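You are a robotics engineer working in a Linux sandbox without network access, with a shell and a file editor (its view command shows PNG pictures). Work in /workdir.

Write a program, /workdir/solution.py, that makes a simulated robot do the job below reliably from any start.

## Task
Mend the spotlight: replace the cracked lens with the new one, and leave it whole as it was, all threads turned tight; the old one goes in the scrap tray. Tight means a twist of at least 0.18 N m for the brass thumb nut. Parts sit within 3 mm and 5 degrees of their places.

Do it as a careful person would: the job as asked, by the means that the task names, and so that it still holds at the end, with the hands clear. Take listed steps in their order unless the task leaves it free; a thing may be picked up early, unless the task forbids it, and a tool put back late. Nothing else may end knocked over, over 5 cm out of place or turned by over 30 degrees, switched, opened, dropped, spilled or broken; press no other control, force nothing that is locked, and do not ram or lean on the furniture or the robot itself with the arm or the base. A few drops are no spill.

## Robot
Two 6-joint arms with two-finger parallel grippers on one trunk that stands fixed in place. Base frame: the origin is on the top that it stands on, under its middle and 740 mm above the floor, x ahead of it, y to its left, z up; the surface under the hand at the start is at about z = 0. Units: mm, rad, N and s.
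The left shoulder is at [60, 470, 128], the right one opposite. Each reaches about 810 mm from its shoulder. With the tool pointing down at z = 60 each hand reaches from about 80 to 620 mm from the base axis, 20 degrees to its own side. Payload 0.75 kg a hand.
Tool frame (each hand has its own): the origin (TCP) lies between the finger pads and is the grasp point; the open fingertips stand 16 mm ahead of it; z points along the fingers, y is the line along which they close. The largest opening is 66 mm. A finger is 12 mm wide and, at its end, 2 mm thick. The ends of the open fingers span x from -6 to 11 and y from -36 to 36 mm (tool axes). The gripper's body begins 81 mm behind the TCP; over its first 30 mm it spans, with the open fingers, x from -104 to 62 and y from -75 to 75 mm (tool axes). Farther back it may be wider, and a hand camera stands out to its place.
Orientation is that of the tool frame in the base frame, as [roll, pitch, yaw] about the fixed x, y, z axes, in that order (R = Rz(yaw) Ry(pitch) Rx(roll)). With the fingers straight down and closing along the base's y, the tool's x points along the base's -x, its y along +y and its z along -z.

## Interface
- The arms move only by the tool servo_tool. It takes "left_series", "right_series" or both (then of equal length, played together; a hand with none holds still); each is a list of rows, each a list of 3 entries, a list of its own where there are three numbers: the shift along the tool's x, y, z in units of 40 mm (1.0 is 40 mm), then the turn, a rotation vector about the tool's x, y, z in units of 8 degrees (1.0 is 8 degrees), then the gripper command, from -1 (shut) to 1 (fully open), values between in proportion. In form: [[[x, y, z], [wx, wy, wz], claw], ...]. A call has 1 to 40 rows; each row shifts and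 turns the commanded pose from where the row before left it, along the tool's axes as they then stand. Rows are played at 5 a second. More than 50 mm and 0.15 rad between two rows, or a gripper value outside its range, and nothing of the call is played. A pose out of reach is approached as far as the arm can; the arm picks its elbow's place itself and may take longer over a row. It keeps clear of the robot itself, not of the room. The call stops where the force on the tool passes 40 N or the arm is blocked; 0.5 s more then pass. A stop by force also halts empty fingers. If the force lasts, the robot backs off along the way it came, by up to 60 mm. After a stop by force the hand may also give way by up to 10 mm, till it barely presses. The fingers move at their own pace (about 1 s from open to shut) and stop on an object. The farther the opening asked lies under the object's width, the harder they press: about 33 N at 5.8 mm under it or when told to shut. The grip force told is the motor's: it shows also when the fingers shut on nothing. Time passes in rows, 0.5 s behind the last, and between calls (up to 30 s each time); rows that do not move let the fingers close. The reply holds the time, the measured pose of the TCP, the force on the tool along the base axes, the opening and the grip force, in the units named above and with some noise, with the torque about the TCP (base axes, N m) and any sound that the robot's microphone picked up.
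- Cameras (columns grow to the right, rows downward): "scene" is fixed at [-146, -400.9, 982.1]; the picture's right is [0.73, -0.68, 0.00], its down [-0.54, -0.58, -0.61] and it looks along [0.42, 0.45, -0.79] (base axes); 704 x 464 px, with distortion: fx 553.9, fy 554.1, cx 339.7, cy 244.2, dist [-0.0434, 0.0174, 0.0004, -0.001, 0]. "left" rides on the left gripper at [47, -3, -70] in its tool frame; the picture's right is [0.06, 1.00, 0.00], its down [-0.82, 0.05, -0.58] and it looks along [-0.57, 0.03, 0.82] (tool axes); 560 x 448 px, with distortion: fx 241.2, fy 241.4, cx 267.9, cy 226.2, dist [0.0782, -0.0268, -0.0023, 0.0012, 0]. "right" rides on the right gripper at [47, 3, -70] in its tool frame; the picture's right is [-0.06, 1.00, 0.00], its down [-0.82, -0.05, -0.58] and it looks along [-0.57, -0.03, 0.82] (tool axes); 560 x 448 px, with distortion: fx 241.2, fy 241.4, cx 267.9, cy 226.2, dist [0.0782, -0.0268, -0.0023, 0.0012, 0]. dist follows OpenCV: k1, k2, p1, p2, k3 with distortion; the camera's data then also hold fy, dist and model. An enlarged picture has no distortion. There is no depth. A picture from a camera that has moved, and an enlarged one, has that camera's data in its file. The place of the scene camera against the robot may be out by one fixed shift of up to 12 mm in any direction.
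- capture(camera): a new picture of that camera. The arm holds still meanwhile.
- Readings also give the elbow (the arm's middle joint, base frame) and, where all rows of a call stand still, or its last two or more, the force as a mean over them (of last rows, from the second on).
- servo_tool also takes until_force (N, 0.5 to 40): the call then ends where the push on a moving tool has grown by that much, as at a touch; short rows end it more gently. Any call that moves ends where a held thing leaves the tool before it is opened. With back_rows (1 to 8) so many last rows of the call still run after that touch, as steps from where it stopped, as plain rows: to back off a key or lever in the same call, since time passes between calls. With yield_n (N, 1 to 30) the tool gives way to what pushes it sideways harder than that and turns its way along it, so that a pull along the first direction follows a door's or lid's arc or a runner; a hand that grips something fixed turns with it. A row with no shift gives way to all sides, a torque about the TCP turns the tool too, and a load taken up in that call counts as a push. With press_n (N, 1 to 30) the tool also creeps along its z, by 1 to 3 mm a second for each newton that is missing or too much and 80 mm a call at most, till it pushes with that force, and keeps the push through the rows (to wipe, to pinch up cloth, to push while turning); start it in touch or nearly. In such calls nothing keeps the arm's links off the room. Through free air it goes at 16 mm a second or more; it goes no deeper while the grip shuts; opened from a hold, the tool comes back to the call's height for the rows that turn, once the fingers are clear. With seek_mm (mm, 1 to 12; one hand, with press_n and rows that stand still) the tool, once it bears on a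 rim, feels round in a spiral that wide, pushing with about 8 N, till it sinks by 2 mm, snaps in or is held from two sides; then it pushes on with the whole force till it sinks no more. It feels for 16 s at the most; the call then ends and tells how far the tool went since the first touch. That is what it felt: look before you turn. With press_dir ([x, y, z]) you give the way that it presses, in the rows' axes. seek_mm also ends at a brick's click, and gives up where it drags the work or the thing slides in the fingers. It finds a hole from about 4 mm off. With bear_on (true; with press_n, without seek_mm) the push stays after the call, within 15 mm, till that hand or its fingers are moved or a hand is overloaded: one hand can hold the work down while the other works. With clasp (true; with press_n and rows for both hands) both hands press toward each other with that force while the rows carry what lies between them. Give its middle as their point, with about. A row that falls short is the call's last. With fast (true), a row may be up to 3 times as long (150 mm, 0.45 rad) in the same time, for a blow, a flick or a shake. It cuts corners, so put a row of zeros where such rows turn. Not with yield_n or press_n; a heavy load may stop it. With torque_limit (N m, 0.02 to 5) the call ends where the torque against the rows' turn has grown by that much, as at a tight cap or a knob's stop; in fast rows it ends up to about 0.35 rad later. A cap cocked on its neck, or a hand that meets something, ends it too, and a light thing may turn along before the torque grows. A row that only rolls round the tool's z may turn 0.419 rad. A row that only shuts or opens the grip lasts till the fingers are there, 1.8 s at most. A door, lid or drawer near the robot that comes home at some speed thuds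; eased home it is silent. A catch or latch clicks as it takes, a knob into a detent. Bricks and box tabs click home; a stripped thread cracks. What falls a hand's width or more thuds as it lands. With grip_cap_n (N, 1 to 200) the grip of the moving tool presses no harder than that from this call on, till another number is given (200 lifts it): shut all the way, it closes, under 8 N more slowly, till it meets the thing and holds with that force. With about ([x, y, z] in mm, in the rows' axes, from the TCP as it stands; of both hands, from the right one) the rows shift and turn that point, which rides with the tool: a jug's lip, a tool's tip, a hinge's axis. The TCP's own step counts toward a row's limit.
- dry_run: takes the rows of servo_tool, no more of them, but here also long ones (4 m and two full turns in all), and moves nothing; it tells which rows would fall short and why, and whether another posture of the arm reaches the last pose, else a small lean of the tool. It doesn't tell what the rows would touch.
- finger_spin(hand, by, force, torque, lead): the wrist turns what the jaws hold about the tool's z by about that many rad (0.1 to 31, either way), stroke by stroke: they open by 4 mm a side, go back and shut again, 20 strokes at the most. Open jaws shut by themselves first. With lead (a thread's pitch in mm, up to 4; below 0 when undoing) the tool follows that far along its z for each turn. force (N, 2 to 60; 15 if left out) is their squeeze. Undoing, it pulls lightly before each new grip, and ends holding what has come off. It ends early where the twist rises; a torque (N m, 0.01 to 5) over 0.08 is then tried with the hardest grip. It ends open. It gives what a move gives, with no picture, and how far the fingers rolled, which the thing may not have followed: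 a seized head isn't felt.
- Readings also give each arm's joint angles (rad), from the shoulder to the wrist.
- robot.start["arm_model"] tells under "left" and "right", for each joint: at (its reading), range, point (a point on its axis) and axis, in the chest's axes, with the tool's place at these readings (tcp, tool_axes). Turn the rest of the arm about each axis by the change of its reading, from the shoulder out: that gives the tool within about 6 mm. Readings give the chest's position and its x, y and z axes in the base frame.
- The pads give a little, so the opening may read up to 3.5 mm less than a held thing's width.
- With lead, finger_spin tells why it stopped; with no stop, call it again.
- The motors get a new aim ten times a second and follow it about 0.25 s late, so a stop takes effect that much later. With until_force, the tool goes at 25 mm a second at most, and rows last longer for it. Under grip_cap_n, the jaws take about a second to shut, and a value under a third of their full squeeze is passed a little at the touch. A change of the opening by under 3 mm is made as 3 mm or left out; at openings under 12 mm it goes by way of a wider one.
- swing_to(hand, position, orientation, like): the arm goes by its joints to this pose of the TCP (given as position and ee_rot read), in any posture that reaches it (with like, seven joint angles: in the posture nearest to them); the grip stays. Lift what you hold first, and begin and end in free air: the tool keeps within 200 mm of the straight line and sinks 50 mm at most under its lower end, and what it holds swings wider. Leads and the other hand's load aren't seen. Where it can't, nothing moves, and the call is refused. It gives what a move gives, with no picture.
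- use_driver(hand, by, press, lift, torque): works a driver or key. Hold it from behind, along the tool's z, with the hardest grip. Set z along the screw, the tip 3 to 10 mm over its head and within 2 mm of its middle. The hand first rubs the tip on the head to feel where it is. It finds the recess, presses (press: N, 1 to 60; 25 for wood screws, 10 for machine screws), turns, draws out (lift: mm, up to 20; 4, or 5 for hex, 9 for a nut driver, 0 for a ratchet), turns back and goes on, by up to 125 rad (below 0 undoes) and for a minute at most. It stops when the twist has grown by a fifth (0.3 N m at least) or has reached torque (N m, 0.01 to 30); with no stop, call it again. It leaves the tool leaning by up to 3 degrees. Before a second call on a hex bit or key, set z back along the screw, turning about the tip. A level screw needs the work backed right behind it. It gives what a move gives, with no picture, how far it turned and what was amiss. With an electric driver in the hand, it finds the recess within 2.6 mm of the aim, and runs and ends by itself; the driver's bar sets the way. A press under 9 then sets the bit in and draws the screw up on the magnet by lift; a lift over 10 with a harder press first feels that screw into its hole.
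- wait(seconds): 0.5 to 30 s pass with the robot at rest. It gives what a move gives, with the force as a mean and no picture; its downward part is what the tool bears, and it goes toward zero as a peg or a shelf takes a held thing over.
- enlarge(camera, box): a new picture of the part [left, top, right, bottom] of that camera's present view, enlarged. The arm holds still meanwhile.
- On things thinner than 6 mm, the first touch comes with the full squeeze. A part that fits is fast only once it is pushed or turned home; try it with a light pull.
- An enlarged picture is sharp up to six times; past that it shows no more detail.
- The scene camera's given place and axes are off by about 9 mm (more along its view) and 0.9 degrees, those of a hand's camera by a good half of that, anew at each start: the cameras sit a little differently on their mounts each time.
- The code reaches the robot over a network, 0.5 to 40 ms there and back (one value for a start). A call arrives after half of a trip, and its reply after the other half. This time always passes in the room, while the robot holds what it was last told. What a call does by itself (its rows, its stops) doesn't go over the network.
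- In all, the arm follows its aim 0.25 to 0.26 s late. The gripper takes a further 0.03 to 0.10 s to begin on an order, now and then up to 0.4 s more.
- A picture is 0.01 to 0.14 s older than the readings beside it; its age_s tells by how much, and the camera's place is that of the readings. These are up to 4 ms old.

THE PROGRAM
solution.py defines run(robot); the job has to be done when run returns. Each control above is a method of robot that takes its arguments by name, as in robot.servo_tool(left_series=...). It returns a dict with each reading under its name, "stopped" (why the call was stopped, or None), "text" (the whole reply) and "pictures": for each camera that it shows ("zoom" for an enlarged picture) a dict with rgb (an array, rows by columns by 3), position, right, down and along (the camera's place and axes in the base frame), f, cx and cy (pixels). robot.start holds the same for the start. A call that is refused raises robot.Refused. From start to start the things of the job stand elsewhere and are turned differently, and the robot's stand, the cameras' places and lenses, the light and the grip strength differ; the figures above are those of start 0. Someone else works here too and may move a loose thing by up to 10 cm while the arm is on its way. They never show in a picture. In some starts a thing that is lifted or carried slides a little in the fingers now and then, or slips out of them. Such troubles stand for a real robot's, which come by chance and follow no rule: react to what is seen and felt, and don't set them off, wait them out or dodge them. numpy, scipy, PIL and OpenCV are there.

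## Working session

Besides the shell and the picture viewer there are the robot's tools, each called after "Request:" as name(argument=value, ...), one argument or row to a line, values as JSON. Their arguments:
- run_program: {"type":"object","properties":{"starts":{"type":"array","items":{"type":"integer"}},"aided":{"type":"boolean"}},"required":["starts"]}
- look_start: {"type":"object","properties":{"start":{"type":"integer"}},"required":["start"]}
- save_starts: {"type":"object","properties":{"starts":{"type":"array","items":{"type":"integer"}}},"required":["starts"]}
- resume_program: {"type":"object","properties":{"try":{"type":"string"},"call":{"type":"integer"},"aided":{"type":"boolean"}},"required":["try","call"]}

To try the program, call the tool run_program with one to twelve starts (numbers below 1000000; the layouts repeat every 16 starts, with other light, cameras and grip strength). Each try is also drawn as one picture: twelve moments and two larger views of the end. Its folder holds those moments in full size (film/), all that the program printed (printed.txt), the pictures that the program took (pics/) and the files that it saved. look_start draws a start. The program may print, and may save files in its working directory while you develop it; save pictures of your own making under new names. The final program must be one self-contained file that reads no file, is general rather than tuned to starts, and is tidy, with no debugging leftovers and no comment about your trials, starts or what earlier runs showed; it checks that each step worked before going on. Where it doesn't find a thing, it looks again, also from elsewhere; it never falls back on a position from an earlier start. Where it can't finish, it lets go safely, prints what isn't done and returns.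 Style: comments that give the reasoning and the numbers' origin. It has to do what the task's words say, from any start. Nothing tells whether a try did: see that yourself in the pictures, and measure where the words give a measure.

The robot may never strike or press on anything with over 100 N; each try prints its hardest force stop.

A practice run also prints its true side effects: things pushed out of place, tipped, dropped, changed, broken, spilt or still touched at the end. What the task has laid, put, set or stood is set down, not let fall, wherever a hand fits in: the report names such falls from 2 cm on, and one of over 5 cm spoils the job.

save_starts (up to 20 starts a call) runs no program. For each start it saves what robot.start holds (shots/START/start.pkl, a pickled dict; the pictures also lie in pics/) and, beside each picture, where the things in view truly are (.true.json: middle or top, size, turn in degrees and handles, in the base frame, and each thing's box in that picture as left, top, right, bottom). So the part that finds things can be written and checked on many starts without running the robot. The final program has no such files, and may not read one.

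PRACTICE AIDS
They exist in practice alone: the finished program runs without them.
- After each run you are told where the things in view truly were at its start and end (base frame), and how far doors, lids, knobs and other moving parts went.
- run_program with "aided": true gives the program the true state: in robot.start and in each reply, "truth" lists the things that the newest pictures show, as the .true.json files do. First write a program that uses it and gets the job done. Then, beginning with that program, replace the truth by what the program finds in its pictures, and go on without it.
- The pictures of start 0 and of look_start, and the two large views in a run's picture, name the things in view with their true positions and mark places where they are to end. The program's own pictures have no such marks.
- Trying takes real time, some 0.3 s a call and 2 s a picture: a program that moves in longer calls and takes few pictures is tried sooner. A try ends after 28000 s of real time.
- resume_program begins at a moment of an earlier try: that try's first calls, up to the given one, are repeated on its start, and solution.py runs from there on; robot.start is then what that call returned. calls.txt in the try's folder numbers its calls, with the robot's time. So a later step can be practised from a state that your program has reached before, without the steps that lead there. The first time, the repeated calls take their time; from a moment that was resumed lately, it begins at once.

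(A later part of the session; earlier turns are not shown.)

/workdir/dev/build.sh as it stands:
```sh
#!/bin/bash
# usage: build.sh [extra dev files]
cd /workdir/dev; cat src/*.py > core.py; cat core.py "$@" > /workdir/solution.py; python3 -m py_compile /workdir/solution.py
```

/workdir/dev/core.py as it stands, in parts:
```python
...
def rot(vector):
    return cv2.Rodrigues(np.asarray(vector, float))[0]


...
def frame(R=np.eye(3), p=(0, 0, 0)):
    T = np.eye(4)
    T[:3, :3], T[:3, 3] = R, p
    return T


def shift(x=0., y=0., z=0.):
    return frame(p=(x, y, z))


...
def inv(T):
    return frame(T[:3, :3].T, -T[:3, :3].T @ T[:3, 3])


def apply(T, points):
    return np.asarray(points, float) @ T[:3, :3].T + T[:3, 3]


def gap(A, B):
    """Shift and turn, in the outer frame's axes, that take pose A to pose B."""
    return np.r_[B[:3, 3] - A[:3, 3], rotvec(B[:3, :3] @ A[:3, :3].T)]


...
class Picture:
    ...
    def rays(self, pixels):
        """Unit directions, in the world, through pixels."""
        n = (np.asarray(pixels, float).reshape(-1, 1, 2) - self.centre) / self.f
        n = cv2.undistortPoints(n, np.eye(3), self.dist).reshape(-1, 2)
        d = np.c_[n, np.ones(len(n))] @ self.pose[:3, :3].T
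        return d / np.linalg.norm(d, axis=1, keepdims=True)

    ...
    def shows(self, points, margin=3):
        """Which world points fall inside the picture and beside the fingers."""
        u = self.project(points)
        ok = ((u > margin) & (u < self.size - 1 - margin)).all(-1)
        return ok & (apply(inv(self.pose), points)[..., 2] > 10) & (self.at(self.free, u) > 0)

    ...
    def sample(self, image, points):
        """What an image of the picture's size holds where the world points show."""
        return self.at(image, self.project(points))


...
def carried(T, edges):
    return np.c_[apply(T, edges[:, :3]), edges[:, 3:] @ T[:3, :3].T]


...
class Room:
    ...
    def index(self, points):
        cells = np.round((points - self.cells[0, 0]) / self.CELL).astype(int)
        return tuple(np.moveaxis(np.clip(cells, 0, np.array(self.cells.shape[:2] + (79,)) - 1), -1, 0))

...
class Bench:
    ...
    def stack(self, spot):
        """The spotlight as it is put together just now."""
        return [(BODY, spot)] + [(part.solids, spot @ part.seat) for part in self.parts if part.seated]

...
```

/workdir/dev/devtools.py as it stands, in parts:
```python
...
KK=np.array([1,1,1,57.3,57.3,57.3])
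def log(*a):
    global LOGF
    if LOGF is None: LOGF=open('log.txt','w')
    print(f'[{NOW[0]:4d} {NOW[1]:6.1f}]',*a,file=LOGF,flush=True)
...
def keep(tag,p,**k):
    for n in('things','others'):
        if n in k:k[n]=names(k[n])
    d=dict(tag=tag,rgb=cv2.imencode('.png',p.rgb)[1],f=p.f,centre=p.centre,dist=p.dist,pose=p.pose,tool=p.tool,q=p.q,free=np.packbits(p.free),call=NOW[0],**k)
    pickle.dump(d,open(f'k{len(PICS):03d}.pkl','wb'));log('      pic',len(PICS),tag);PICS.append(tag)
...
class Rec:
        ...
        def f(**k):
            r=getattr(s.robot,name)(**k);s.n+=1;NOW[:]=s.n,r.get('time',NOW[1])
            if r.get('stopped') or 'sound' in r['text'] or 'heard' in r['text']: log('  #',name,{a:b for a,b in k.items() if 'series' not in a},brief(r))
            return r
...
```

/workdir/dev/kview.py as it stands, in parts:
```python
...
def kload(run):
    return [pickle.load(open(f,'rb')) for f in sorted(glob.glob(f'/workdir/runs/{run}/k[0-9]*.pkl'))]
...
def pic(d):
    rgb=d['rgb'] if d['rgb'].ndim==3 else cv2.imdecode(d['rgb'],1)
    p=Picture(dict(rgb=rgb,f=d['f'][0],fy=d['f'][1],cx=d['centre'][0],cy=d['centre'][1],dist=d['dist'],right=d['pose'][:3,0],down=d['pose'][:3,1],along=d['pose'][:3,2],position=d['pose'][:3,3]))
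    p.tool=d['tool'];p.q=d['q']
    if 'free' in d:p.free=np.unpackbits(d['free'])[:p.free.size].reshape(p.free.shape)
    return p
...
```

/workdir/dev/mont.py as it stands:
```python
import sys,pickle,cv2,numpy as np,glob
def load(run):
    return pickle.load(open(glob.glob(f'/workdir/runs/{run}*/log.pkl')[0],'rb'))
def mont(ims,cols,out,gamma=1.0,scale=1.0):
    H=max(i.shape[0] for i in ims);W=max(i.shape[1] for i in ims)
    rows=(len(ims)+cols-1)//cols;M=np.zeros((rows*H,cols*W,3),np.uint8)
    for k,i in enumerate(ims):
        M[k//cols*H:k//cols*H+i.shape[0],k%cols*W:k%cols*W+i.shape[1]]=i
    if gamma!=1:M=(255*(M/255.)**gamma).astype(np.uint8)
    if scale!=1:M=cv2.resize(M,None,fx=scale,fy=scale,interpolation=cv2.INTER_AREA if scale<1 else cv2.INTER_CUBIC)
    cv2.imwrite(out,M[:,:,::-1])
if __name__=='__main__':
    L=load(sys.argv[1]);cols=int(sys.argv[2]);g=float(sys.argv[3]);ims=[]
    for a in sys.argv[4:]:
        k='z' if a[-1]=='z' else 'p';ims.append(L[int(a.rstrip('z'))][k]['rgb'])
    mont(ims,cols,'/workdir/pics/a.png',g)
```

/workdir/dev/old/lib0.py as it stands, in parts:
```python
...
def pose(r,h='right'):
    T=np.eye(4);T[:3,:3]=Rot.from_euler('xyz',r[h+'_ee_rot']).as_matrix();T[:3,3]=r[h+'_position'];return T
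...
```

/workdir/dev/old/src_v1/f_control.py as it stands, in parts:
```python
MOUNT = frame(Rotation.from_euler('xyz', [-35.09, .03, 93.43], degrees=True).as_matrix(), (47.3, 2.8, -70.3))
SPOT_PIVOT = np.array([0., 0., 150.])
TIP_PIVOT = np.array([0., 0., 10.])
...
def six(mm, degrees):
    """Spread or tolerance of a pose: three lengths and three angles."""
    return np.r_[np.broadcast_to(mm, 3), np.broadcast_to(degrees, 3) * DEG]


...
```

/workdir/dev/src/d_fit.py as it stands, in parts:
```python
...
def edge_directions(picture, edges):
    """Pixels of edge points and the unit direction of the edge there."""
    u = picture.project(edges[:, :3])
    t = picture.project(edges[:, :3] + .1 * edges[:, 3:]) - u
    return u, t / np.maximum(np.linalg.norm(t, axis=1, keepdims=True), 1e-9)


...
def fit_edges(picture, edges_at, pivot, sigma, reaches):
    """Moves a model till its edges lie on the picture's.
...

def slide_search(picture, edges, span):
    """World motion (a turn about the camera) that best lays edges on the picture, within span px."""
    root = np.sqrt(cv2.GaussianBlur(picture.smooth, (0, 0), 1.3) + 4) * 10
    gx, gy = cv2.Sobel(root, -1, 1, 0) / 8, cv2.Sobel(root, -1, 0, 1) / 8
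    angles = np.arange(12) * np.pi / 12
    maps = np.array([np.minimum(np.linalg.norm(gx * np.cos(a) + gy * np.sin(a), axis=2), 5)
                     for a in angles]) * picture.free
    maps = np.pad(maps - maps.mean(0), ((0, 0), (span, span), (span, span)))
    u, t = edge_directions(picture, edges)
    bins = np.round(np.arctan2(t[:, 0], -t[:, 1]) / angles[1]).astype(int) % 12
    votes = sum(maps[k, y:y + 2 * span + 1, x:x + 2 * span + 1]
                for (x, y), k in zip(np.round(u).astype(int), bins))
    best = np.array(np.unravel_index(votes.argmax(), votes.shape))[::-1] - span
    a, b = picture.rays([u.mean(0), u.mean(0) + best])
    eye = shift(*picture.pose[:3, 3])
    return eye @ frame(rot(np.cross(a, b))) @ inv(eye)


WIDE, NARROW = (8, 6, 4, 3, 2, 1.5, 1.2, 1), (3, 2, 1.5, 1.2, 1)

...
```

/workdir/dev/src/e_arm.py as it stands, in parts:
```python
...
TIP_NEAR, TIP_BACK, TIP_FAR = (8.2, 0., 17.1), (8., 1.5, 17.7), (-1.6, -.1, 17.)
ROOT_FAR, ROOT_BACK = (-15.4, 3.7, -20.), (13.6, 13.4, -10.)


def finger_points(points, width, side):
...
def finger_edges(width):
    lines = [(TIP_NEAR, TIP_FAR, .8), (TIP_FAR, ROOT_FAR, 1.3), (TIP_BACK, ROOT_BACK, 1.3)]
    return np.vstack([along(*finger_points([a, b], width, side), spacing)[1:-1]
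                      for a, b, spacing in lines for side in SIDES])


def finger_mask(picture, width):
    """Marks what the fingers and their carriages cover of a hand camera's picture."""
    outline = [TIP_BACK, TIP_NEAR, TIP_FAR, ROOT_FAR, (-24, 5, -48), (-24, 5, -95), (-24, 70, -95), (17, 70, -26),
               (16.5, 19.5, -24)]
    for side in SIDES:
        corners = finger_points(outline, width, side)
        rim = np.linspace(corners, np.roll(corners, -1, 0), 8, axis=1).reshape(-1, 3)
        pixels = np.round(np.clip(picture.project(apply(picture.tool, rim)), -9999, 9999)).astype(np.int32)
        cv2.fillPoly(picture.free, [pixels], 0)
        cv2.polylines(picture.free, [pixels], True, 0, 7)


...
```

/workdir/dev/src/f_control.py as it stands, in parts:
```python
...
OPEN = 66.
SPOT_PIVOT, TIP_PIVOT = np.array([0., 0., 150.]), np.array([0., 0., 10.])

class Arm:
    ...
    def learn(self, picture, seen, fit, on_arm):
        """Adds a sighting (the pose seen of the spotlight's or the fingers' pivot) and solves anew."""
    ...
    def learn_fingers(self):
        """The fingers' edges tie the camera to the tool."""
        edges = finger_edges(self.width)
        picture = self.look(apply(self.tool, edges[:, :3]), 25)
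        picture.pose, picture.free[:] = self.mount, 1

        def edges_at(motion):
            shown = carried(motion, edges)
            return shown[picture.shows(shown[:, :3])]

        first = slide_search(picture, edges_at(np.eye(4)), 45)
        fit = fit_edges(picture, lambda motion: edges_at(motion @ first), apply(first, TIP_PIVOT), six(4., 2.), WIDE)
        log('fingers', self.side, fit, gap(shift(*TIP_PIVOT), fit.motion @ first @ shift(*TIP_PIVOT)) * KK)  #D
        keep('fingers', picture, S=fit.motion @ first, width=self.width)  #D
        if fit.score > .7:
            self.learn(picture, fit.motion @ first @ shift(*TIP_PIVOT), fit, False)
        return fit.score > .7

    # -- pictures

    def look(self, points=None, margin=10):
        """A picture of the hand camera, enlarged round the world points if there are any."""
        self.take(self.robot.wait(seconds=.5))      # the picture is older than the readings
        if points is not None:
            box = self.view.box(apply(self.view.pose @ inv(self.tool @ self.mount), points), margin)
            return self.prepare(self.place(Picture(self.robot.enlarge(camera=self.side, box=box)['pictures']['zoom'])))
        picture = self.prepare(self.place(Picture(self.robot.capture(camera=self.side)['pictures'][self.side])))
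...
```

```bash
cd /workdir/dev; cat src/i_work.py
```

```text
# ---------------------------------------------------------------- the work

STROKE = 2 * WOUND
LEAD = PITCH / (2 * np.pi)      # mm that a nut moves for each rad
RUN = THREAD_TOP - NUT_Z        # mm of thread that a nut has to run
TWIST = .28     # N m beyond the wrist's friction: well over the 0.18 asked, below the 0.5 at which the pads slip


class Job(Bench):

    # -- taking things

    def grips(self, arm, part, pose):
        """Ways to hold a part at a pose, each with a cost: leaning and a wound wrist are worse."""
        point = apply(pose, (0, 0, part.grip_z))
        yaws = np.arange(24) * 15 * DEG if part.round else yaw_of(pose) + part.grip_yaw + np.array([0, np.pi])
        grips = []
        for yaw, lean in itertools.product(yaws, (0, -12, 12) if part.solids is LENS else (0,)):
            # It leans about the fingertips, and only so that the pads stay upright.
            tool = hand_down(*point, yaw) @ shift(z=14) @ frame(rot((0, lean * DEG, 0))) @ shift(z=-14)
            if arm.reaches(tool) and arm.reaches(raised(tool, 35)):
                cost = 25 * (lean != 0) + abs(arm.roll_at(tool)) + (0 if part.round or yaw == yaws[0] else 30)
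                grips.append((cost, tool))
        return grips

    def best_grip(self, arm, part, room=0.):
        """The tool's pose for taking a loose part; None if the hand can't get there with that room to spare."""
        grips = self.grips(arm, part, part.pose)
        if not grips:
            return None
        self.furnish(without=part)
        clear = np.min([self.room.clearance(arm, [raised(tool, up) for _, tool in grips], hand_spheres(part.opening))
                        for up in (0, 30)], axis=0)
        best = np.argmin([cost for cost, _ in grips] + 3 * np.maximum(0, 22 - clear))
        log('  grip', arm.side, part.name, 'clear', round(clear[best]), 'roll', round(arm.roll_at(grips[best][1]), 2), 'lean', lean_of(grips[best][1]) / DEG)  #D
        return grips[best][1] if clear[best] > room else None

    def measure(self, arm, part, pose, sigma, others=(), variants=()):
        """A close look at a part that should be at a pose, or else near one of its variants:
        where it is, or None."""
        picture = arm.look(part.corners(pose), 15)
        away = part.middle(pose) - picture.pose[:3, 3]

        def fit_from(start, span=0):
            fit = fit_things(picture, [(part.solids, start)], part.middle(start), sigma, WIDE[1:], others, span)
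            return fit.score, fit.motion @ start

        # Rings that lie close together can be taken for each other, so the fit sets out from three distances.
        steps = (0, 3.5, -3.5) if part.round else (0,)
        fits = [fit_from(shift(*(away * mm / np.linalg.norm(away))) @ pose) for mm in steps]
        if max(score for score, _ in fits) < .65:
            fits += [fit_from(start, 60) for start in (pose, *variants)]
            fits += [fit_from(seen) for _, seen in sorted(fits, key=lambda fit: -fit[0])[:3]]
        score, seen = max(fits, key=lambda fit: fit[0])
        log('  measure', part.name, round(score, 2), len(fits), gap(pose @ shift(z=part.face_z), seen @ shift(z=part.face_z)) * KK)  #D
        keep('measure ' + part.name, picture, things=[(part.solids, seen)], others=others)  #D
        return seen if score > .52 else None

    def shut_on(self, arm, part):
        arm.grip(0)
        if not part.width - 4.5 < arm.width < part.width + 3.5:        # the pads give by up to 3.5 mm
            raise Mishap(f'the fingers missed the {part.name}')

    def grasp(self, arm, part, pose, grip, sigma, others=()):
        """From above the grip that suits the pose: a last look, then down and shut."""
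        arm.glide(raised(grip, 24), (.8, 1.))
        seen = self.measure(arm, part, pose, sigma, others)
        if seen is None:
            raise Mishap(f'the {part.name} is not where it was')
        miss = arm.glide(seen @ inv(pose) @ grip)
        log('  at grip', miss * KK)  #D
        if arm.sink(arm.height + miss[2] + 1.5):
            raise Mishap(f'something keeps the fingers off the {part.name}')
        self.shut_on(arm, part)
        log('  shut', part.name, arm.width, arm.tool[:3, 3])  #D
        arm.load, part.held = part, inv(arm.tool) @ seen
        part.held[1, 3] = 0         # the fingers have centred it
        part.pose, part.seated = None, False

    def pick(self, arm, part):
        """Takes a loose part. Someone may move it, so it is looked at twice on the way down."""
        arm.grip(min(OPEN, part.width + 20))
        grip = self.best_grip(arm, part)
        if grip is None:
            raise Mishap(f"the {arm.side} hand can't get at the {part.name}")
        self.travel(arm, next(raised(grip, up) for up in (80, 60, 35) if arm.reaches(raised(grip, up))))
        was, hover = part.pose, arm.tool
        self.confirm(arm, part)
        if np.linalg.norm(gap(was, part.pose)[:2]) > 15 or np.linalg.norm(gap(hover, arm.tool)[:3]) > 5:
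            raise Mishap(f'the {part.name} is not where it was')
        grip = (shift(*gap(was, part.pose)[:3]) if part.round else part.pose @ inv(was)) @ grip
        self.grasp(arm, part, part.pose, grip, six(3., (.7, .7, 2.)))
        arm.rise(arm.height + 35)

    def confirm(self, arm, part):
        """Looks whether a loose thing below the hand is still there, and finds it if it isn't."""
        pose = self.recognise(arm.look(), part, part.pose[:2, 3], 130)
        if pose is None:
            self.search(arm, part)
        else:
            part.pose = pose

    def take_off(self, part):
        """Lifts a part straight off the spotlight."""
        arm = self.right
        arm.grip(OPEN)
        hold = part.seat @ hand_down(0, 0, part.grip_z, part.grip_yaw or 0.)
        self.travel(arm, raised(self.spot @ hold, 45))
        self.sight(arm)
        self.grasp(arm, part, self.spot @ part.seat, self.spot @ hold, six(1.5, (.3, .3, .7)), self.stack(self.spot))
        arm.rise(arm.height + part.depth + 25, 4.)

    def bring_near(self, part):
        """What the right hand can't get at, the left one sets down between them."""
        left, right = self.left, self.right
        if not left.load:
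            if part.pose is None:
                self.search(right, part)
            if self.best_grip(right, part, 8) is not None:
                return
            if not self.grips(left, part, part.pose):
                if self.best_grip(right, part) is None:
                    raise Trouble(f'neither hand can get at the {part.name}')
                return
            self.travel(right, right.home)
            if not left.sightings:
                left.spot_guess = self.spot
                for picture in self.calibrate(left):
                    self.room.carve(picture)
            self.pick(left, part)
        self.set_down(left, *self.free_place(left, apply(self.spot, (-130, 90, 0)), [left, right]))
        self.travel(left, left.home)

    def take(self, part):
        """Gets a part into the right hand, from wherever it is."""
        if self.right.load is part:
            return
        if not part.seated:
            self.bring_near(part)
            self.pick(self.right, part)
        elif part in self.nuts:
            self.unscrew(part)
        else:
            self.take_off(part)

    def check_hold(self, arm):
        """A part may slide or swing between the pads, so its place in them is measured anew.
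        True if it is held well enough to be fitted."""
        part, pads = arm.load, arm.tool @ shift(z=12)
        pose = arm.tool @ part.held
        slides = [pads @ frame(rot((0, turn * DEG, 0)), (0, 0, mm)) @ inv(pads) @ pose
                  for turn in range(-40, 41, 8) for mm in (-4, 0, 4)]
        seen = self.measure(arm, part, pose, six(2., 1.), variants=slides)
        if seen is not None:
            part.held = inv(arm.tool) @ seen
        log('  held', part.held[:3, 3], 'tilt', round(180 - tilt_of(part.held), 1), 'w', arm.width)  #D
        # A nut is turned about the tool's axis, so it has to lie on that.
        aslant, aside = (4, 4) if part in self.nuts else (16, 12)
        return seen is not None and 180 - tilt_of(part.held) < aslant and abs(part.held[0, 3]) < aside

    # -- putting them down

    def let_go(self, arm, opening):
        arm.nudge(3 * UP)       # only takes the push off
        arm.load = None
        arm.grip(opening)

    def level(self, arm, point, yaw):
        """The tool's pose that has the held part stand upright at a point, with the tool at that yaw."""
        held = arm.load.held
        return upright(*point, yaw_of(hand_down(0, 0, 0, yaw) @ held)) @ inv(held)

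    def set_down(self, arm, point, yaw):
        part = arm.load
        self.travel(arm, raised(self.level(arm, point, yaw), 40))
        self.check_hold(arm)
        goal = self.level(arm, point, yaw)
        arm.glide(raised(goal, 5), (.7, 1.))
        if not arm.sink(goal[2, 3] - 12) or arm.height > goal[2, 3] + 7:
            raise Mishap(f'the {part.name} finds no footing there')
        pose = arm.tool @ part.held
        log('  down', part.name, pose[:3, 3], round(tilt_of(pose), 1))  #D
        self.let_go(arm, min(OPEN, part.width + 20))
        part.pose = upright(*pose[:2, 3], point[2], yaw_of(pose))
        arm.rise(arm.height + 45)

    def free_place(self, arm, wish, arms):
        """A bare place, with a yaw of the tool, where these arms can set the held part down and take it."""
        part = arm.load
        self.furnish()
        spheres = np.vstack([hand_spheres(min(OPEN, part.width + 20)), load_spheres(part, part.held)])
        places = grid(np.arange(100, 560, 15), np.arange(-560, 160, 15)).reshape(-1, 3)
        for other in arms:
            far = np.linalg.norm(places[:, :2] - other.shoulder[:2], axis=1)
            places = places[(far > 240) & (far < 540)]
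        places = places[self.room.distance[self.room.index(places)] > part.size[0] / 2 + 10]
        choices = []
        for yaw in np.arange(-6, 7) * 15 * DEG + arm.bearing(wish) if len(places) else ():
            tool = self.level(arm, (0, 0, 0), yaw)
            clear = self.room.clearance(arm, [shift(*place) @ tool for place in places], spheres)
            costs = (np.linalg.norm(places[:, :2] - wish[:2], axis=1) + 12 * np.maximum(0, 32 - clear)
                     + 15 * abs(yaw - arm.bearing(wish)))
            choices.append((costs.min(), clear[costs.argmin()], places[costs.argmin()], yaw))
        _, clear, place, yaw = min(choices, key=lambda choice: choice[0], default=(0, 0, None, 0))
        log('  place for', part.name, place, round(yaw, 2), 'clear', round(clear))  #D
        if clear < 5:
            raise Trouble(f'there is no room for the {part.name}')
        return place, yaw

    def park(self, part):
        arm = self.right
        self.take(part)
        self.set_down(arm, *self.free_place(arm, apply(self.spot, (-90, -190, 0)), [arm]))

    def scrap(self, part):
        arm, tray = self.right, self.tray
        self.take(part)
        self.view_from(arm, tray.pose[:2, 3], 170)
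        self.confirm(arm, tray)
        # The fingers open along the tray's length.
        bearing = arm.bearing(tray.pose[:2, 3])
        self.set_down(arm, apply(tray.pose, TRAY_FLOOR * UP), bearing + wrap(yaw_of(tray.pose) - bearing, np.pi))
        self.view_from(arm, tray.pose[:2, 3], 170)
        self.confirm(arm, tray)
        self.confirm(arm, part)
        if not self.in_tray(part.pose):
            raise Mishap(f'the {part.name} lies beside the tray')

    # -- putting them in

    def seating(self, part, seat):
        """The tool's pose that has the held part at a seat, turned either way round."""
        if part.round:
            return self.level(self.right, seat[:3, 3], 0.)
        return min((seat @ upright(0, 0, 0, turn) @ inv(part.held) for turn in (0, np.pi)),
                   key=lambda tool: abs(wrap(yaw_of(tool @ part.held) - yaw_of(seat))))

    def find_seat(self, part):
        """A close look at the spotlight's body, past the held part."""
        arm, spot = self.right, self.spot
        seat, half = spot @ part.seat, max(45, part.size[1] / 2)
        picture = arm.look(apply(spot, (0, part.seat[1, 3], DECK_Z + 15)) + corners_of(half, half), 5)
        others = self.stack(spot)[1:] + [(part.solids, arm.tool @ part.held)]
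        fit = fit_things(picture, [(BODY, spot)], seat[:3, 3], six(1.5, .3), WIDE[2:], others)
        log('  seat', fit, gap(seat, fit.motion @ seat) * KK)  #D
        keep('seat ' + part.name, picture, things=[(BODY, fit.motion @ spot)], others=others)  #D
        return fit.motion @ seat if fit.score > .3 else seat

    def put_in(self, part, stop_above=0.):
        """Lowers the held part into its seat, or till it is stop_above it. The joints stick and jump by
        a mm or so, about the play of the parts, so where it catches it is lifted and tried again."""
        arm, entry = self.right, part.depth + stop_above
        self.travel(arm, raised(self.seating(part, self.spot @ part.seat), entry + 24))
        for attempt in range(8):
            if not self.check_hold(arm):
                self.park(part)
                raise Mishap(f'the {part.name} has slid in the fingers')
            goal = self.seating(part, self.find_seat(part))
            miss = arm.glide(raised(goal, entry + 3), (.4, .5, .65, 1.))
            log('  poke', part.name, attempt, miss * KK)  #D
            arm.sink(goal[2, 3] + stop_above - 4)
            log('  ended', part.name, gap(arm.tool, goal) * KK, arm.force)  #D
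            if arm.height < goal[2, 3] + stop_above + 2.5:
                return
            arm.rise(goal[2, 3] + entry + 28)
        raise Mishap(f"the {part.name} won't go into its place")

    def check_seat(self, part):
        """From above, with the hand clear. What has caught on a stud or a rim stands 6 mm high or aslant."""
        pose = self.spot @ part.seat
        seen = self.measure(self.right, part, pose, six(3., 1.), self.stack(self.spot))
        if seen is None or (abs(gap(pose, seen)) > six((3, 3, 4), 4.5)).any():
            raise Mishap(f"the {part.name} doesn't sit in its place")

    def fit(self, part):
        arm = self.right
        self.take(part)
        self.put_in(part)
        self.let_go(arm, OPEN)
        part.seated = True
        arm.rise(arm.height + 30)
        self.check_seat(part)

    # -- the nuts

    def wind_back(self, point, roll, miss):
        """Rolls the open fingers round a nut, making up half of what they were off last time."""
        arm = self.right
        if np.linalg.norm(miss[3:5]) > .7 * DEG:
            arm.nudge(miss * (0, 0, 0, .6, .6, 0))
        arm.roll(roll - arm.roll_at(arm.tool), .5 * miss[:3])
        log('  miss', gap(arm.tool, arm.rolled(point, roll)) * KK)  #D
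        return gap(arm.tool, arm.rolled(point, roll))

    def unscrew(self, nut):
        """Stroke by stroke, till a light pull takes the nut off."""
        arm = self.right
        arm.grip(nut.opening)
        self.travel(arm, raised(arm.rolled(apply(self.spot @ nut.seat, (0, 0, nut.grip_z)), WOUND), 45))
        self.sight(arm)
        point = apply(self.spot @ nut.seat, (0, 0, nut.grip_z))
        miss = arm.glide(arm.rolled(point, WOUND), (.4, .5, .65, 1.))
        for stroke in range(1, 14):
            log('  stroke', stroke, miss * KK)  #D
            self.shut_on(arm, nut)
            arm.roll(-STROKE, LEAD * STROKE * UP)
            point[2] += LEAD * STROKE
            if stroke * LEAD * STROKE > RUN:
                before, nut.held = arm.height, inv(arm.tool) @ upright(*point - nut.grip_z * UP)
                arm.nudge(9 * UP)       # some 20 N if the thread still holds
                state(arm, '  pulled')  #D
                if arm.height > before + 2:
                    arm.load, nut.seated = nut, False
                    arm.rise(arm.height + 30, 5.)
                    return
                arm.nudge(-9 * UP)
            arm.grip(nut.opening)
            miss = self.wind_back(point, WOUND, miss)
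        raise Trouble(f"the {nut.name} doesn't come off")

    def wind_on(self, angle, brisk, frictions):
        """Turns the gripped nut on by up to that angle; True if it has got tight."""
        arm = self.right
        # A stop takes effect 0.25 s late, and the twist grows by 1.2 N m a rad once the nut bears.
        if arm.roll(angle, -LEAD * angle * UP, .25 if brisk else .08, torque_limit=.12):
            frictions.append(arm.moment[2])
            return False
        twists = [0.]
        while len(twists) < 9 and arm.roll_at(arm.tool) < WOUND + .15:
            arm.roll(.06)
            twists.append(arm.moment[2] - np.median(frictions or [.15]))
            log('    twist', np.round(twists, 2), arm.width)  #D
            if twists[-1] > TWIST and twists[-2] > TWIST / 2:       # one reading alone may be a jolt
                return True
        return False

    def fasten(self, nut):
        """Puts a nut on its stud, runs it down and tightens it."""
        arm = self.right
        self.take(nut)
        self.put_in(nut, RUN)
        point, sunk, frictions, miss = (arm.tool @ nut.held @ shift(z=nut.grip_z))[:3, 3], 0., [], np.zeros(6)
        arm.nudge(3 * UP)       # leaves a light push for the thread to take
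        arm.load, nut.seated = None, True
        while True:
            roll = arm.roll_at(arm.tool)
            tight = self.wind_on(WOUND - roll, sunk + LEAD * STROKE < RUN - .3, frictions)
            sunk += LEAD * (arm.roll_at(arm.tool) - roll)
            state(arm, f'  sunk {sunk:.2f}')  #D
            arm.grip(nut.opening)
            if tight:
                break
            if sunk > RUN + 3 * PITCH:
                raise Mishap(f"the {nut.name} doesn't get tight")
            miss = self.wind_back(point - sunk * UP, -WOUND, miss)
            self.shut_on(arm, nut)
        arm.rise(arm.height + 30)
        if sunk < RUN - 1.5:
            raise Mishap(f'the {nut.name} binds before it is down')
        self.check_seat(nut)

    # -- the whole job

    def back_off(self, arm):
        """After a mishap the hand goes straight up, with what it holds."""
        if not arm.load:
            arm.grip(min(OPEN, max(arm.width + 10, 30)))
        above = raised(arm.tool, 45)
        if arm.height < 250 and arm.reaches(above):
            self.furnish()
            now, then = self.room.clearance(arm, [arm.tool, above], self.spheres(arm))
            if then > min(now, 10):
                arm.rise(above[2, 3])
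        if arm.sightings:
            self.room.carve(arm.look())

    def persist(self, step, part):
        mishaps = []
        while len(mishaps) < 7:
            try:
                for arm in (self.left, self.right) if mishaps else ():
                    self.back_off(arm)
                return step(part)
            except Mishap as mishap:
                mishaps.append(mishap)
                print(f'Trying again: {mishap}.')
                log('MISHAP', mishap)  #D
        raise Trouble(str(mishaps[-1]))

    def steps(self):
        """What is to be done, in its order: (words, step, part)."""
        cover = [self.shade, self.retainer]
        return ([('bring the {} within reach', self.bring_near, self.new_lens)]
                + [('take the {} off', self.park, part) for part in self.nuts + cover]
                + [('put the {} in the scrap tray', self.scrap, self.old_lens)]
                + [('put the {} in its place', self.fit, part) for part in [self.new_lens] + cover[::-1]]
                + [('put the {} on and tighten it', self.fasten, nut) for nut in self.nuts])

    def withdraw(self, arm):
        """Sets down what the hand holds and takes it clear of everything."""
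        try:
            if arm.load:
                self.back_off(arm)
                self.set_down(arm, *self.free_place(arm, arm.tool[:3, 3], [arm]))
            self.back_off(arm)
            self.travel(arm, arm.home)
        except (Mishap, Trouble) as trouble:
            print(f'The {arm.side} hand stays where it is: {trouble}.')


def run(robot):
    robot = Rec(robot)  #D
    job = Job(robot)
    work(job, job.steps())


def work(job, steps, fresh=True):
    try:
        if fresh:
            job.survey()
            savemap(job, 'map'); checkpoint(job, 's11')  #D
        while steps:
            log('STEP', steps[0][0].format(steps[0][2].name))  #D
            job.persist(*steps[0][1:])
            steps.pop(0)
            checkpoint(job, f's{len(steps)}')  #D
        print('The spotlight is mended.')
    except (Mishap, Trouble) as trouble:
        log('TROUBLE', trouble)  #D
        print(f'Stopped: {trouble}. Not done: ' + '; '.join(words.format(part.name) for words, _, part in steps) + '.')
    for arm in (job.left, job.right):
        job.withdraw(arm)
    log('END')  #D
```

```bash
cd /workdir/dev; cat t35.py; cat kview.py; cat lg; grep -H "fingers r\|fingers l" ../runs/02[45]*/log.txt | cut -c1-170
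```

```text
from kview import *
ims=[]
for run in('025_start20','025_start29','025_start23','025_start28','025_start31','025_start22'):
    k=[k for k in kload(run) if k['tag']=='fingers'][-1];p=pic(k);p.free[:]=1
    im=(255*(p.rgb/255.)**.6).astype(np.uint8)
    for M,c in((k['S'],(255,0,0)),(np.eye(4),(0,0,255))):
        for u in p.project(carried(M,finger_edges(k['width']))[:,:3]):cv2.circle(im,tuple(np.round(u).astype(int)),1,c,-1)
    ims.append(cv2.putText(im,run,(5,15),0,.5,(255,255,0)))
mont(ims,2,'/workdir/pics/a.png')
import sys,pickle,glob,numpy as np,cv2
from mont import mont
import core
from core import *
np.set_printoptions(precision=2,suppress=True,linewidth=220)
core.log=lambda *a:None
core.keep=lambda *a,**k:None
core.KK=KK=np.array([1,1,1,57.3,57.3,57.3])
def kload(run):
    return [pickle.load(open(f,'rb')) for f in sorted(glob.glob(f'/workdir/runs/{run}/k[0-9]*.pkl'))]
def kget(run,i): return pickle.load(open(f'/workdir/runs/{run}/k{i:03d}.pkl','rb'))
def pic(d):
    rgb=d['rgb'] if d['rgb'].ndim==3 else cv2.imdecode(d['rgb'],1)
    p=Picture(dict(rgb=rgb,f=d['f'][0],fy=d['f'][1],cx=d['centre'][0],cy=d['centre'][1],dist=d['dist'],right=d['pose'][:3,0],down=d['pose'][:3,1],along=d['pose'][:3,2],position=d['pose'][:3,3]))
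    p.tool=d['tool'];p.q=d['q']
    if 'free' in d:p.free=np.unpackbits(d['free'])[:p.free.size].reshape(p.free.shape)
    return p
def solids(l): return [(getattr(core,n),p) for n,p in l]
def overlay(p,things,gamma=.6,up=1,others=()):
    im=cv2.resize((255*(p.rgb/255.)**gamma).astype(np.uint8),None,fx=up,fy=up,interpolation=cv2.INTER_CUBIC)
    if things:
        for u in p.project(edges_in_view(p,things,others)[:,:3]): cv2.circle(im,tuple(np.round((u+.5)*up-.5).astype(int)),1,(255,0,0),-1)
    return im
if __name__=='__main__':
    if len(sys.argv)==2: print([(i,k['tag']) for i,k in enumerate(kload(sys.argv[1]))]);sys.exit()
    ims=[]
    for i in sys.argv[3:]:
        run,i=i.split(':') if ':' in i else (sys.argv[1],i)
        d=kget(run,int(i.rstrip('n')));im=overlay(pic(d),[] if i[-1]=='n' else solids(d.get('things',[])),.7,1,solids(d.get('others',[])))
        ims.append(cv2.putText(im,f"{i} {d['tag']}",(5,15),0,.5,(255,255,0)))
    mont(ims,int(sys.argv[2]),'/workdir/pics/a.png')
#!/bin/bash
# usage: lg RUNDIR [width]
grep -v -e ' pic ' -e travel -e sink -e stroke -e '  miss' -e CHECKP /workdir/runs/$1/log.txt | sed -e 's/lean \[[^]]*\]//' | cut -c1-${2:-150}
../runs/024_start0/log.txt:[   4    6.3] fingers right fit(0.99 n118) [-0.97  2.67 -4.29 -0.29 -0.2  -0.03]
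../runs/024_start0/log.txt:[  48   82.2] fingers left fit(0.99 n118) [-1.59 -3.   -5.52  0.4  -0.17 -0.2 ]
../runs/024_start10/log.txt:[   4    5.2] fingers right fit(0.98 n118) [ 0.9   2.19 -0.47  0.03  0.22 -0.12]
../runs/024_start10/log.txt:[  47   73.6] fingers left fit(0.98 n118) [ 2.72 -0.82  0.59  0.07  1.08 -0.43]
../runs/024_start5/log.txt:[   7   10.5] fingers right fit(0.98 n118) [ 2.85 -1.19 -0.85 -1.    0.46 -0.16]
../runs/025_start17/log.txt:[   4    5.1] fingers right fit(0.98 n118) [-5.24 -2.39  0.59 -0.39  0.16  0.06]
../runs/025_start17/log.txt:[  48   76.5] fingers left fit(0.80 n118) [-0.7   1.12 -1.62  0.14  0.37 -1.9 ]
../runs/025_start19/log.txt:[   4    5.1] fingers right fit(0.79 n118) [-3.36 -4.89  1.36  0.71  0.35  2.01]
../runs/025_start20/log.txt:[   4    5.6] fingers right fit(0.36 n117) [ 4.65  6.74  4.56 -2.83 -0.15 -1.07]
../runs/025_start20/log.txt:[   7    9.3] fingers right fit(0.43 n116) [ 6.4   6.3   2.56 -1.39  4.37 -0.82]
../runs/025_start20/log.txt:[  10   14.6] fingers right fit(0.53 n118) [ 7.59 -0.89 -2.22  0.55 -0.07 -1.06]
../runs/025_start20/log.txt:[  13   18.9] fingers right fit(0.50 n118) [ 3.55 -2.02  2.8   0.43  1.06  2.71]
../runs/025_start22/log.txt:[   7    9.7] fingers right fit(0.98 n118) [-2.88  4.08  2.92  0.16 -0.13  0.19]
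../runs/025_start22/log.txt:[  50   79.2] fingers left fit(0.99 n118) [ 1.23  4.19 -2.65  0.23 -0.01  0.14]
../runs/025_start23/log.txt:[  10   14.2] fingers right fit(0.98 n115) [ 7.86  5.04 -1.57 -0.31 -0.12 -0.07]
../runs/025_start23/log.txt:[ 229  379.1] fingers left fit(0.44 n118) [ 7.14 -1.01 -0.43 -0.04  1.02 -0.58]
../runs/025_start23/log.txt:[ 232  382.5] fingers left fit(0.46 n118) [ 6.48 -2.5   3.37 -0.52  1.9  -1.9 ]
../runs/025_start23/log.txt:[ 235  387.4] fingers left fit(0.48 n118) [ 8.08 -1.1   4.3  -0.96  2.34 -0.74]
../runs/025_start23/log.txt:[ 238  391.7] fingers left fit(0.40 n118) [-4.38 -5.04  1.04  3.54 -2.12  4.4 ]
../runs/025_start24/log.txt:[   4    5.7] fingers right fit(0.98 n116) [ 6.59 -2.77 -4.6  -0.05 -0.23 -0.17]
../runs/025_start24/log.txt:[  48   77.5] fingers left fit(0.99 n118) [ 2.19 -1.23 -0.67  1.11 -0.4   0.54]
../runs/025_start25/log.txt:[   7   10.5] fingers right fit(0.98 n118) [ 1.47 -2.88  0.82 -0.8  -0.19 -0.26]
../runs/025_start27/log.txt:[   4    5.6] fingers right fit(0.98 n117) [ 0.21 -6.39 -1.33 -0.13 -0.27 -0.26]
../runs/025_start27/log.txt:[  48   81.4] fingers left fit(0.98 n118) [-2.38 -1.93  4.24  0.22 -0.68  0.13]
../runs/025_start28/log.txt:[   4    5.6] fingers right fit(0.99 n118) [-5.58  3.22  0.11 -0.82 -0.42 -0.17]
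../runs/025_start28/log.txt:[  51   80.4] fingers left fit(0.48 n118) [ 6.7  -0.79 -1.54 -0.55 -0.41 -1.35]
../runs/025_start28/log.txt:[  54   84.0] fingers left fit(0.49 n118) [ 4.57 -6.53  6.41  2.09 -0.61  0.17]
../runs/025_start28/log.txt:[  57   89.0] fingers left fit(0.45 n118) [ 4.82 -6.2   5.39  1.88 -0.16  0.39]
../runs/025_start28/log.txt:[  60   93.2] fingers left fit(0.60 n118) [ 7.41 -0.52 -1.23  0.01 -0.62  0.19]
../runs/025_start29/log.txt:[   4    5.7] fingers right fit(0.48 n118) [-0.65 -5.42  5.65  1.27 -1.28 -1.43]
../runs/025_start29/log.txt:[   7    9.4] fingers right fit(0.57 n118) [-0.43  2.46  2.21 -0.3   0.01 -0.84]
../runs/025_start29/log.txt:[  10   14.1] fingers right fit(0.61 n118) [ 2.01  1.38 -2.15 -0.58 -0.5   0.33]
../runs/025_start29/log.txt:[  13   17.8] fingers right fit(0.33 n118) [ 6.76 -0.52  8.07 -0.34  0.12 -0.38]
../runs/025_start30/log.txt:[   4    5.9] fingers right fit(0.97 n118) [-4.92  0.9   2.18  0.26  0.21  0.17]
../runs/025_start31/log.txt:[   4    5.8] fingers right fit(0.99 n118) [-3.67  0.39 -4.24 -0.27 -0.09 -0.28]
../runs/025_start31/log.txt:[  48   79.0] fingers left fit(0.48 n118) [ 2.86 -4.97  3.64  2.1   0.05  0.94]
../runs/025_start31/log.txt:[  51   82.6] fingers left fit(0.54 n118) [ 3.52 -4.34  1.78  2.   -0.04  0.92]
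../runs/025_start31/log.txt:[  54   87.4] fingers left fit(0.47 n118) [ 2.69 -5.44  4.99  2.39 -0.53  0.39]
../runs/025_start31/log.txt:[  57   91.5] fingers left fit(0.57 n118) [ 4.09  0.92  3.3   0.71 -0.06  0.73]
```

```bash
cd /workdir/dev; cat t34.py; ls ../runs/025_start17 | head -30; ls ../runs/025_start17/film; cat ../runs/025_start17/printed.txt | cut -c1-300
```

```text
import pickle,time,sys
src=open('/workdir/solution.py').read();exec(src)
LOGF=sys.stdout
class Fake:
    Refused=Exception
    def __init__(s):s.start={}
import os;os.chdir('/tmp')
j=restore(Fake(),'024_start0','s5');a=j.right
L=j.new_lens;L.pose=upright(204.8,47.9)
g=j.best_grip(a,L);T=raised(g,25)
a.q=a.chain.inverse(T,a.q);a.q=a.q-a.slack(a.chain.weights(a.q));a.width=50
L.held=inv(g)@L.pose;L.pose=None;a.load=L
a.go=lambda poses:print(np.array([np.r_[p[:3,3],a.roll_at(p),lean_of(p)[:2]/DEG] for p in poses]))
t=time.time();j.travel(a,raised(j.seating(L,j.spot@L.seat),30));print(time.time()-t)
calls.txt
film
film.png
k000.pkl
k001.pkl
k002.pkl
k003.pkl
k004.pkl
k005.pkl
k006.pkl
k007.pkl
k008.pkl
k009.pkl
k010.pkl
k011.pkl
k012.pkl
k013.pkl
k014.pkl
k015.pkl
k016.pkl
k017.pkl
k018.pkl
k019.pkl
k020.pkl
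k021.pkl
k022.pkl
k023.pkl
k024.pkl
k025.pkl
k026.pkl
00_0s.png
01_17s.png
02_46s.png
03_76s.png
04_94s.png
05_121s.png
06_147s.png
07_192s.png
08_232s.png
09_296s.png
10_355s.png
11_410s.png
Trying again: the shade has left the fingers.
Stopped: neither hand can get at the shade. Not done: take the shade off; take the retainer off; put the cracked lens in the scrap tray; put the new lens in its place; put the retainer in its place; put the shade in its place; put the right nut on and tighten it; put the left nut on and tighten it.
```

```bash
cd /workdir/dev; python3 - <<'EOF'
import re
s=open('src/d_fit.py').read()
old=s[s.index('def slide_search'):s.index('WIDE, NARROW')]
new='''def edge_maps(picture, edges):
    """How much more the picture changes across each of 12 directions than across the others,
    with the edge points' pixels and the direction of each."""
    root = np.sqrt(cv2.GaussianBlur(picture.smooth, (0, 0), 1.3) + 4) * 10
    gx, gy = cv2.Sobel(root, -1, 1, 0) / 8, cv2.Sobel(root, -1, 0, 1) / 8
    angles = np.arange(12) * np.pi / 12
    maps = np.array([np.minimum(np.linalg.norm(gx * np.cos(a) + gy * np.sin(a), axis=2), 5)
                     for a in angles]) * picture.free
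    u, t = edge_directions(picture, edges)
    return maps - maps.mean(0), u, np.round(np.arctan2(t[:, 0], -t[:, 1]) / angles[1]).astype(int) % 12


def slide_search(picture, edges, span):
    """World motion (a turn about the camera) that best lays edges on the picture, within span px."""
    maps, u, bins = edge_maps(picture, edges)
    maps = np.pad(maps, ((0, 0), (span, span), (span, span)))
    votes = sum(maps[k, y:y + 2 * span + 1, x:x + 2 * span + 1]
                for (x, y), k in zip(np.round(u).astype(int), bins))
    best = np.array(np.unravel_index(votes.argmax(), votes.shape))[::-1] - span
    a, b = picture.rays([u.mean(0), u.mean(0) + best])
    eye = shift(*picture.pose[:3, 3])
    return eye @ frame(rot(np.cross(a, b))) @ inv(eye)


def shift_search(picture, edges, reach):
    """The shifts, up to reach mm each way, that best lay edges close to the camera on the picture."""
    maps, _, bins = edge_maps(picture, edges)
    maps = ndimage.gaussian_filter(maps, (0, 2.5, 2.5))     # a step of 1 mm is some 7 px
    shifts = np.stack(np.meshgrid(*[np.arange(-reach, reach + 1.)] * 3, indexing='ij'), -1)
    votes = sum(picture.sample(maps[k], point + shifts) for point, k in zip(edges[:, :3], bins))
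    peaks = votes == ndimage.maximum_filter(votes, 5)
    return [shift(*way) for way in shifts[peaks][np.argsort(-votes[peaks])[:6]]]


'''
s=s.replace(old,new);open('src/d_fit.py','w').write(s)
s=open('src/e_arm.py').read()
s=s.replace('''def finger_mask(''','''def fit_fingers(picture, width):
    """Where the fingers are seen to be, in a picture whose pose is given in the tool frame."""
    edges = finger_edges(width)

    def fit_from(first):
        def edges_at(motion):
            shown = carried(motion @ first, edges)
            return shown[picture.shows(shown[:, :3])]

        fit = fit_edges(picture, edges_at, apply(first, TIP_PIVOT), six(4., 2.), WIDE[1:])
        fit.motion = fit.motion @ first
        return fit

    # The camera sits some 4 mm off its given place along each axis.
    return max(map(fit_from, shift_search(picture, edges, 14)), key=lambda fit: fit.score)


def finger_mask(''')
s=s.replace('''ROOT_FAR, ROOT_BACK = (-15.4, 3.7, -20.), (13.6, 13.4, -10.)
''','''ROOT_FAR, ROOT_BACK = (-15.4, 3.7, -20.), (13.6, 13.4, -10.)
TIP_PIVOT = np.array([0., 0., 10.])
''')
open('src/e_arm.py','w').write(s)
s=open('src/f_control.py').read()
s=s.replace("SPOT_PIVOT, TIP_PIVOT = np.array([0., 0., 150.]), np.array([0., 0., 10.])","SPOT_PIVOT = np.array([0., 0., 150.])")
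old=s[s.index("        edges = finger_edges(self.width)\n"):s.index("    # -- pictures")]
new='''        picture = self.look(apply(self.tool, finger_edges(self.width)[:, :3]), 35)
        picture.pose, picture.free[:] = self.mount, 1
        fit = fit_fingers(picture, self.width)
        log('fingers', self.side, fit, gap(shift(*TIP_PIVOT), fit.motion @ shift(*TIP_PIVOT)) * KK)  #D
        keep('fingers', picture, S=fit.motion, width=self.width)  #D
        if fit.score > .8:
            self.learn(picture, fit.motion @ shift(*TIP_PIVOT), fit, False)
        return fit.score > .8

'''
s=s.replace(old,new);open('src/f_control.py','w').write(s)
EOF
./build.sh devtools.py
cat > t36.py <<'EOF'
from kview import *
import time,os
for run in sorted(glob.glob('/workdir/runs/02[45]_*')):
    run=os.path.basename(run)
    for k in kload(run):
        if k['tag']!='fingers':continue
        p=pic(k);p.free[:]=1;t=time.time();f=fit_fingers(p,k['width'])
        print(run,f,gap(shift(*TIP_PIVOT),f.motion@shift(*TIP_PIVOT))*KK,round(time.time()-t,1))
EOF
python3 t36.py
```

```text
024_start0 fit(0.99 n118) [-0.96  2.67 -4.29 -0.27 -0.19 -0.02] 0.7
024_start0 fit(0.99 n118) [-1.58 -3.01 -5.52  0.39 -0.13 -0.21] 0.6
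024_start10 fit(0.97 n118) [ 0.9   2.2  -0.47  0.06  0.22 -0.1 ] 0.6
024_start10 fit(0.98 n118) [ 2.72 -0.82  0.59  0.07  1.05 -0.43] 0.6
024_start5 fit(0.98 n118) [ 2.85 -1.19 -0.85 -1.01  0.43 -0.16] 0.7
025_start17 fit(0.98 n118) [-5.23 -2.39  0.59 -0.42  0.22  0.04] 0.7
025_start17 fit(0.99 n118) [-3.41  4.47  7.17  0.87  0.39 -0.11] 0.6
025_start19 fit(0.90 n118) [-5.86 -8.3   9.33 -0.44  0.46 -0.07] 0.6
025_start20 fit(0.98 n112) [ 9.79  1.82 -9.36 -0.2   0.08 -0.39] 0.6
025_start20 fit(0.85 n112) [ 9.81  1.86 -9.31 -0.1   0.19 -0.31] 0.6
025_start20 fit(0.98 n111) [ 9.78  1.82 -9.36 -0.22  0.09 -0.43] 0.6
025_start20 fit(0.99 n112) [ 9.78  1.82 -9.36 -0.21  0.06 -0.41] 0.6
025_start22 fit(0.98 n118) [-2.87  4.09  2.92  0.19 -0.1   0.21] 0.7
025_start22 fit(0.99 n118) [ 1.23  4.2  -2.65  0.26 -0.01  0.16] 0.7
025_start23 fit(0.98 n115) [ 7.85  5.04 -1.57 -0.3  -0.17 -0.06] 0.6
025_start23 fit(0.95 n111) [ 10.86   1.83 -10.64   0.42   0.27  -0.69] 0.6
025_start23 fit(0.95 n110) [ 10.85   1.81 -10.6    0.36   0.26  -0.74] 0.6
025_start23 fit(0.96 n110) [ 10.84   1.83 -10.64   0.41   0.19  -0.68] 0.6
025_start23 fit(0.96 n110) [ 10.86   1.84 -10.64   0.41   0.24  -0.68] 0.6
025_start24 fit(0.98 n116) [ 6.58 -2.77 -4.61 -0.05 -0.27 -0.18] 0.7
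025_start24 fit(0.99 n118) [ 2.19 -1.23 -0.66  1.1  -0.41  0.53] 0.7
025_start25 fit(0.98 n118) [ 1.47 -2.88  0.82 -0.82 -0.2  -0.27] 0.6
025_start27 fit(0.97 n117) [ 0.21 -6.4  -1.34 -0.17 -0.26 -0.29] 0.6
025_start27 fit(0.98 n118) [-2.38 -1.93  4.24  0.2  -0.67  0.12] 0.6
025_start28 fit(0.99 n118) [-5.57  3.23  0.11 -0.8  -0.38 -0.16] 0.6
025_start28 fit(0.99 n115) [ 8.84 -2.32 -6.1   0.33 -0.74 -0.18] 0.6
025_start28 fit(0.86 n115) [ 8.87 -2.42 -5.94  0.04 -0.5  -0.4 ] 0.6
025_start28 fit(0.92 n115) [ 8.83 -2.3  -6.07  0.34 -0.72 -0.17] 0.6
025_start28 fit(0.98 n115) [ 8.81 -2.32 -6.11  0.31 -0.7  -0.18] 0.6
025_start29 fit(0.99 n118) [ 3.75 -0.41 -7.47 -0.32 -0.42 -0.27] 0.6
025_start29 fit(0.88 n118) [ 3.74 -0.39 -7.4  -0.22 -0.36 -0.19] 0.6
025_start29 fit(0.98 n118) [ 3.74 -0.43 -7.44 -0.34 -0.44 -0.3 ] 0.6
025_start29 fit(0.99 n117) [ 3.75 -0.42 -7.51 -0.32 -0.44 -0.26] 0.6
025_start30 fit(0.97 n118) [-4.91  0.91  2.19  0.27  0.25  0.18] 0.6
025_start31 fit(0.99 n118) [-3.66  0.4  -4.24 -0.25 -0.04 -0.27] 0.7
025_start31 fit(0.98 n117) [ 6.65 -1.99 -5.36  0.31 -0.12 -0.39] 0.7
025_start31 fit(0.59 n118) [ 2.17 -6.1   7.2   0.49 -0.33 -0.69] 0.7
025_start31 fit(0.95 n116) [ 6.64 -1.98 -5.33  0.38 -0.18 -0.32] 0.6
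025_start31 fit(0.98 n116) [ 6.63 -2.02 -5.33  0.32 -0.1  -0.38] 0.7
```

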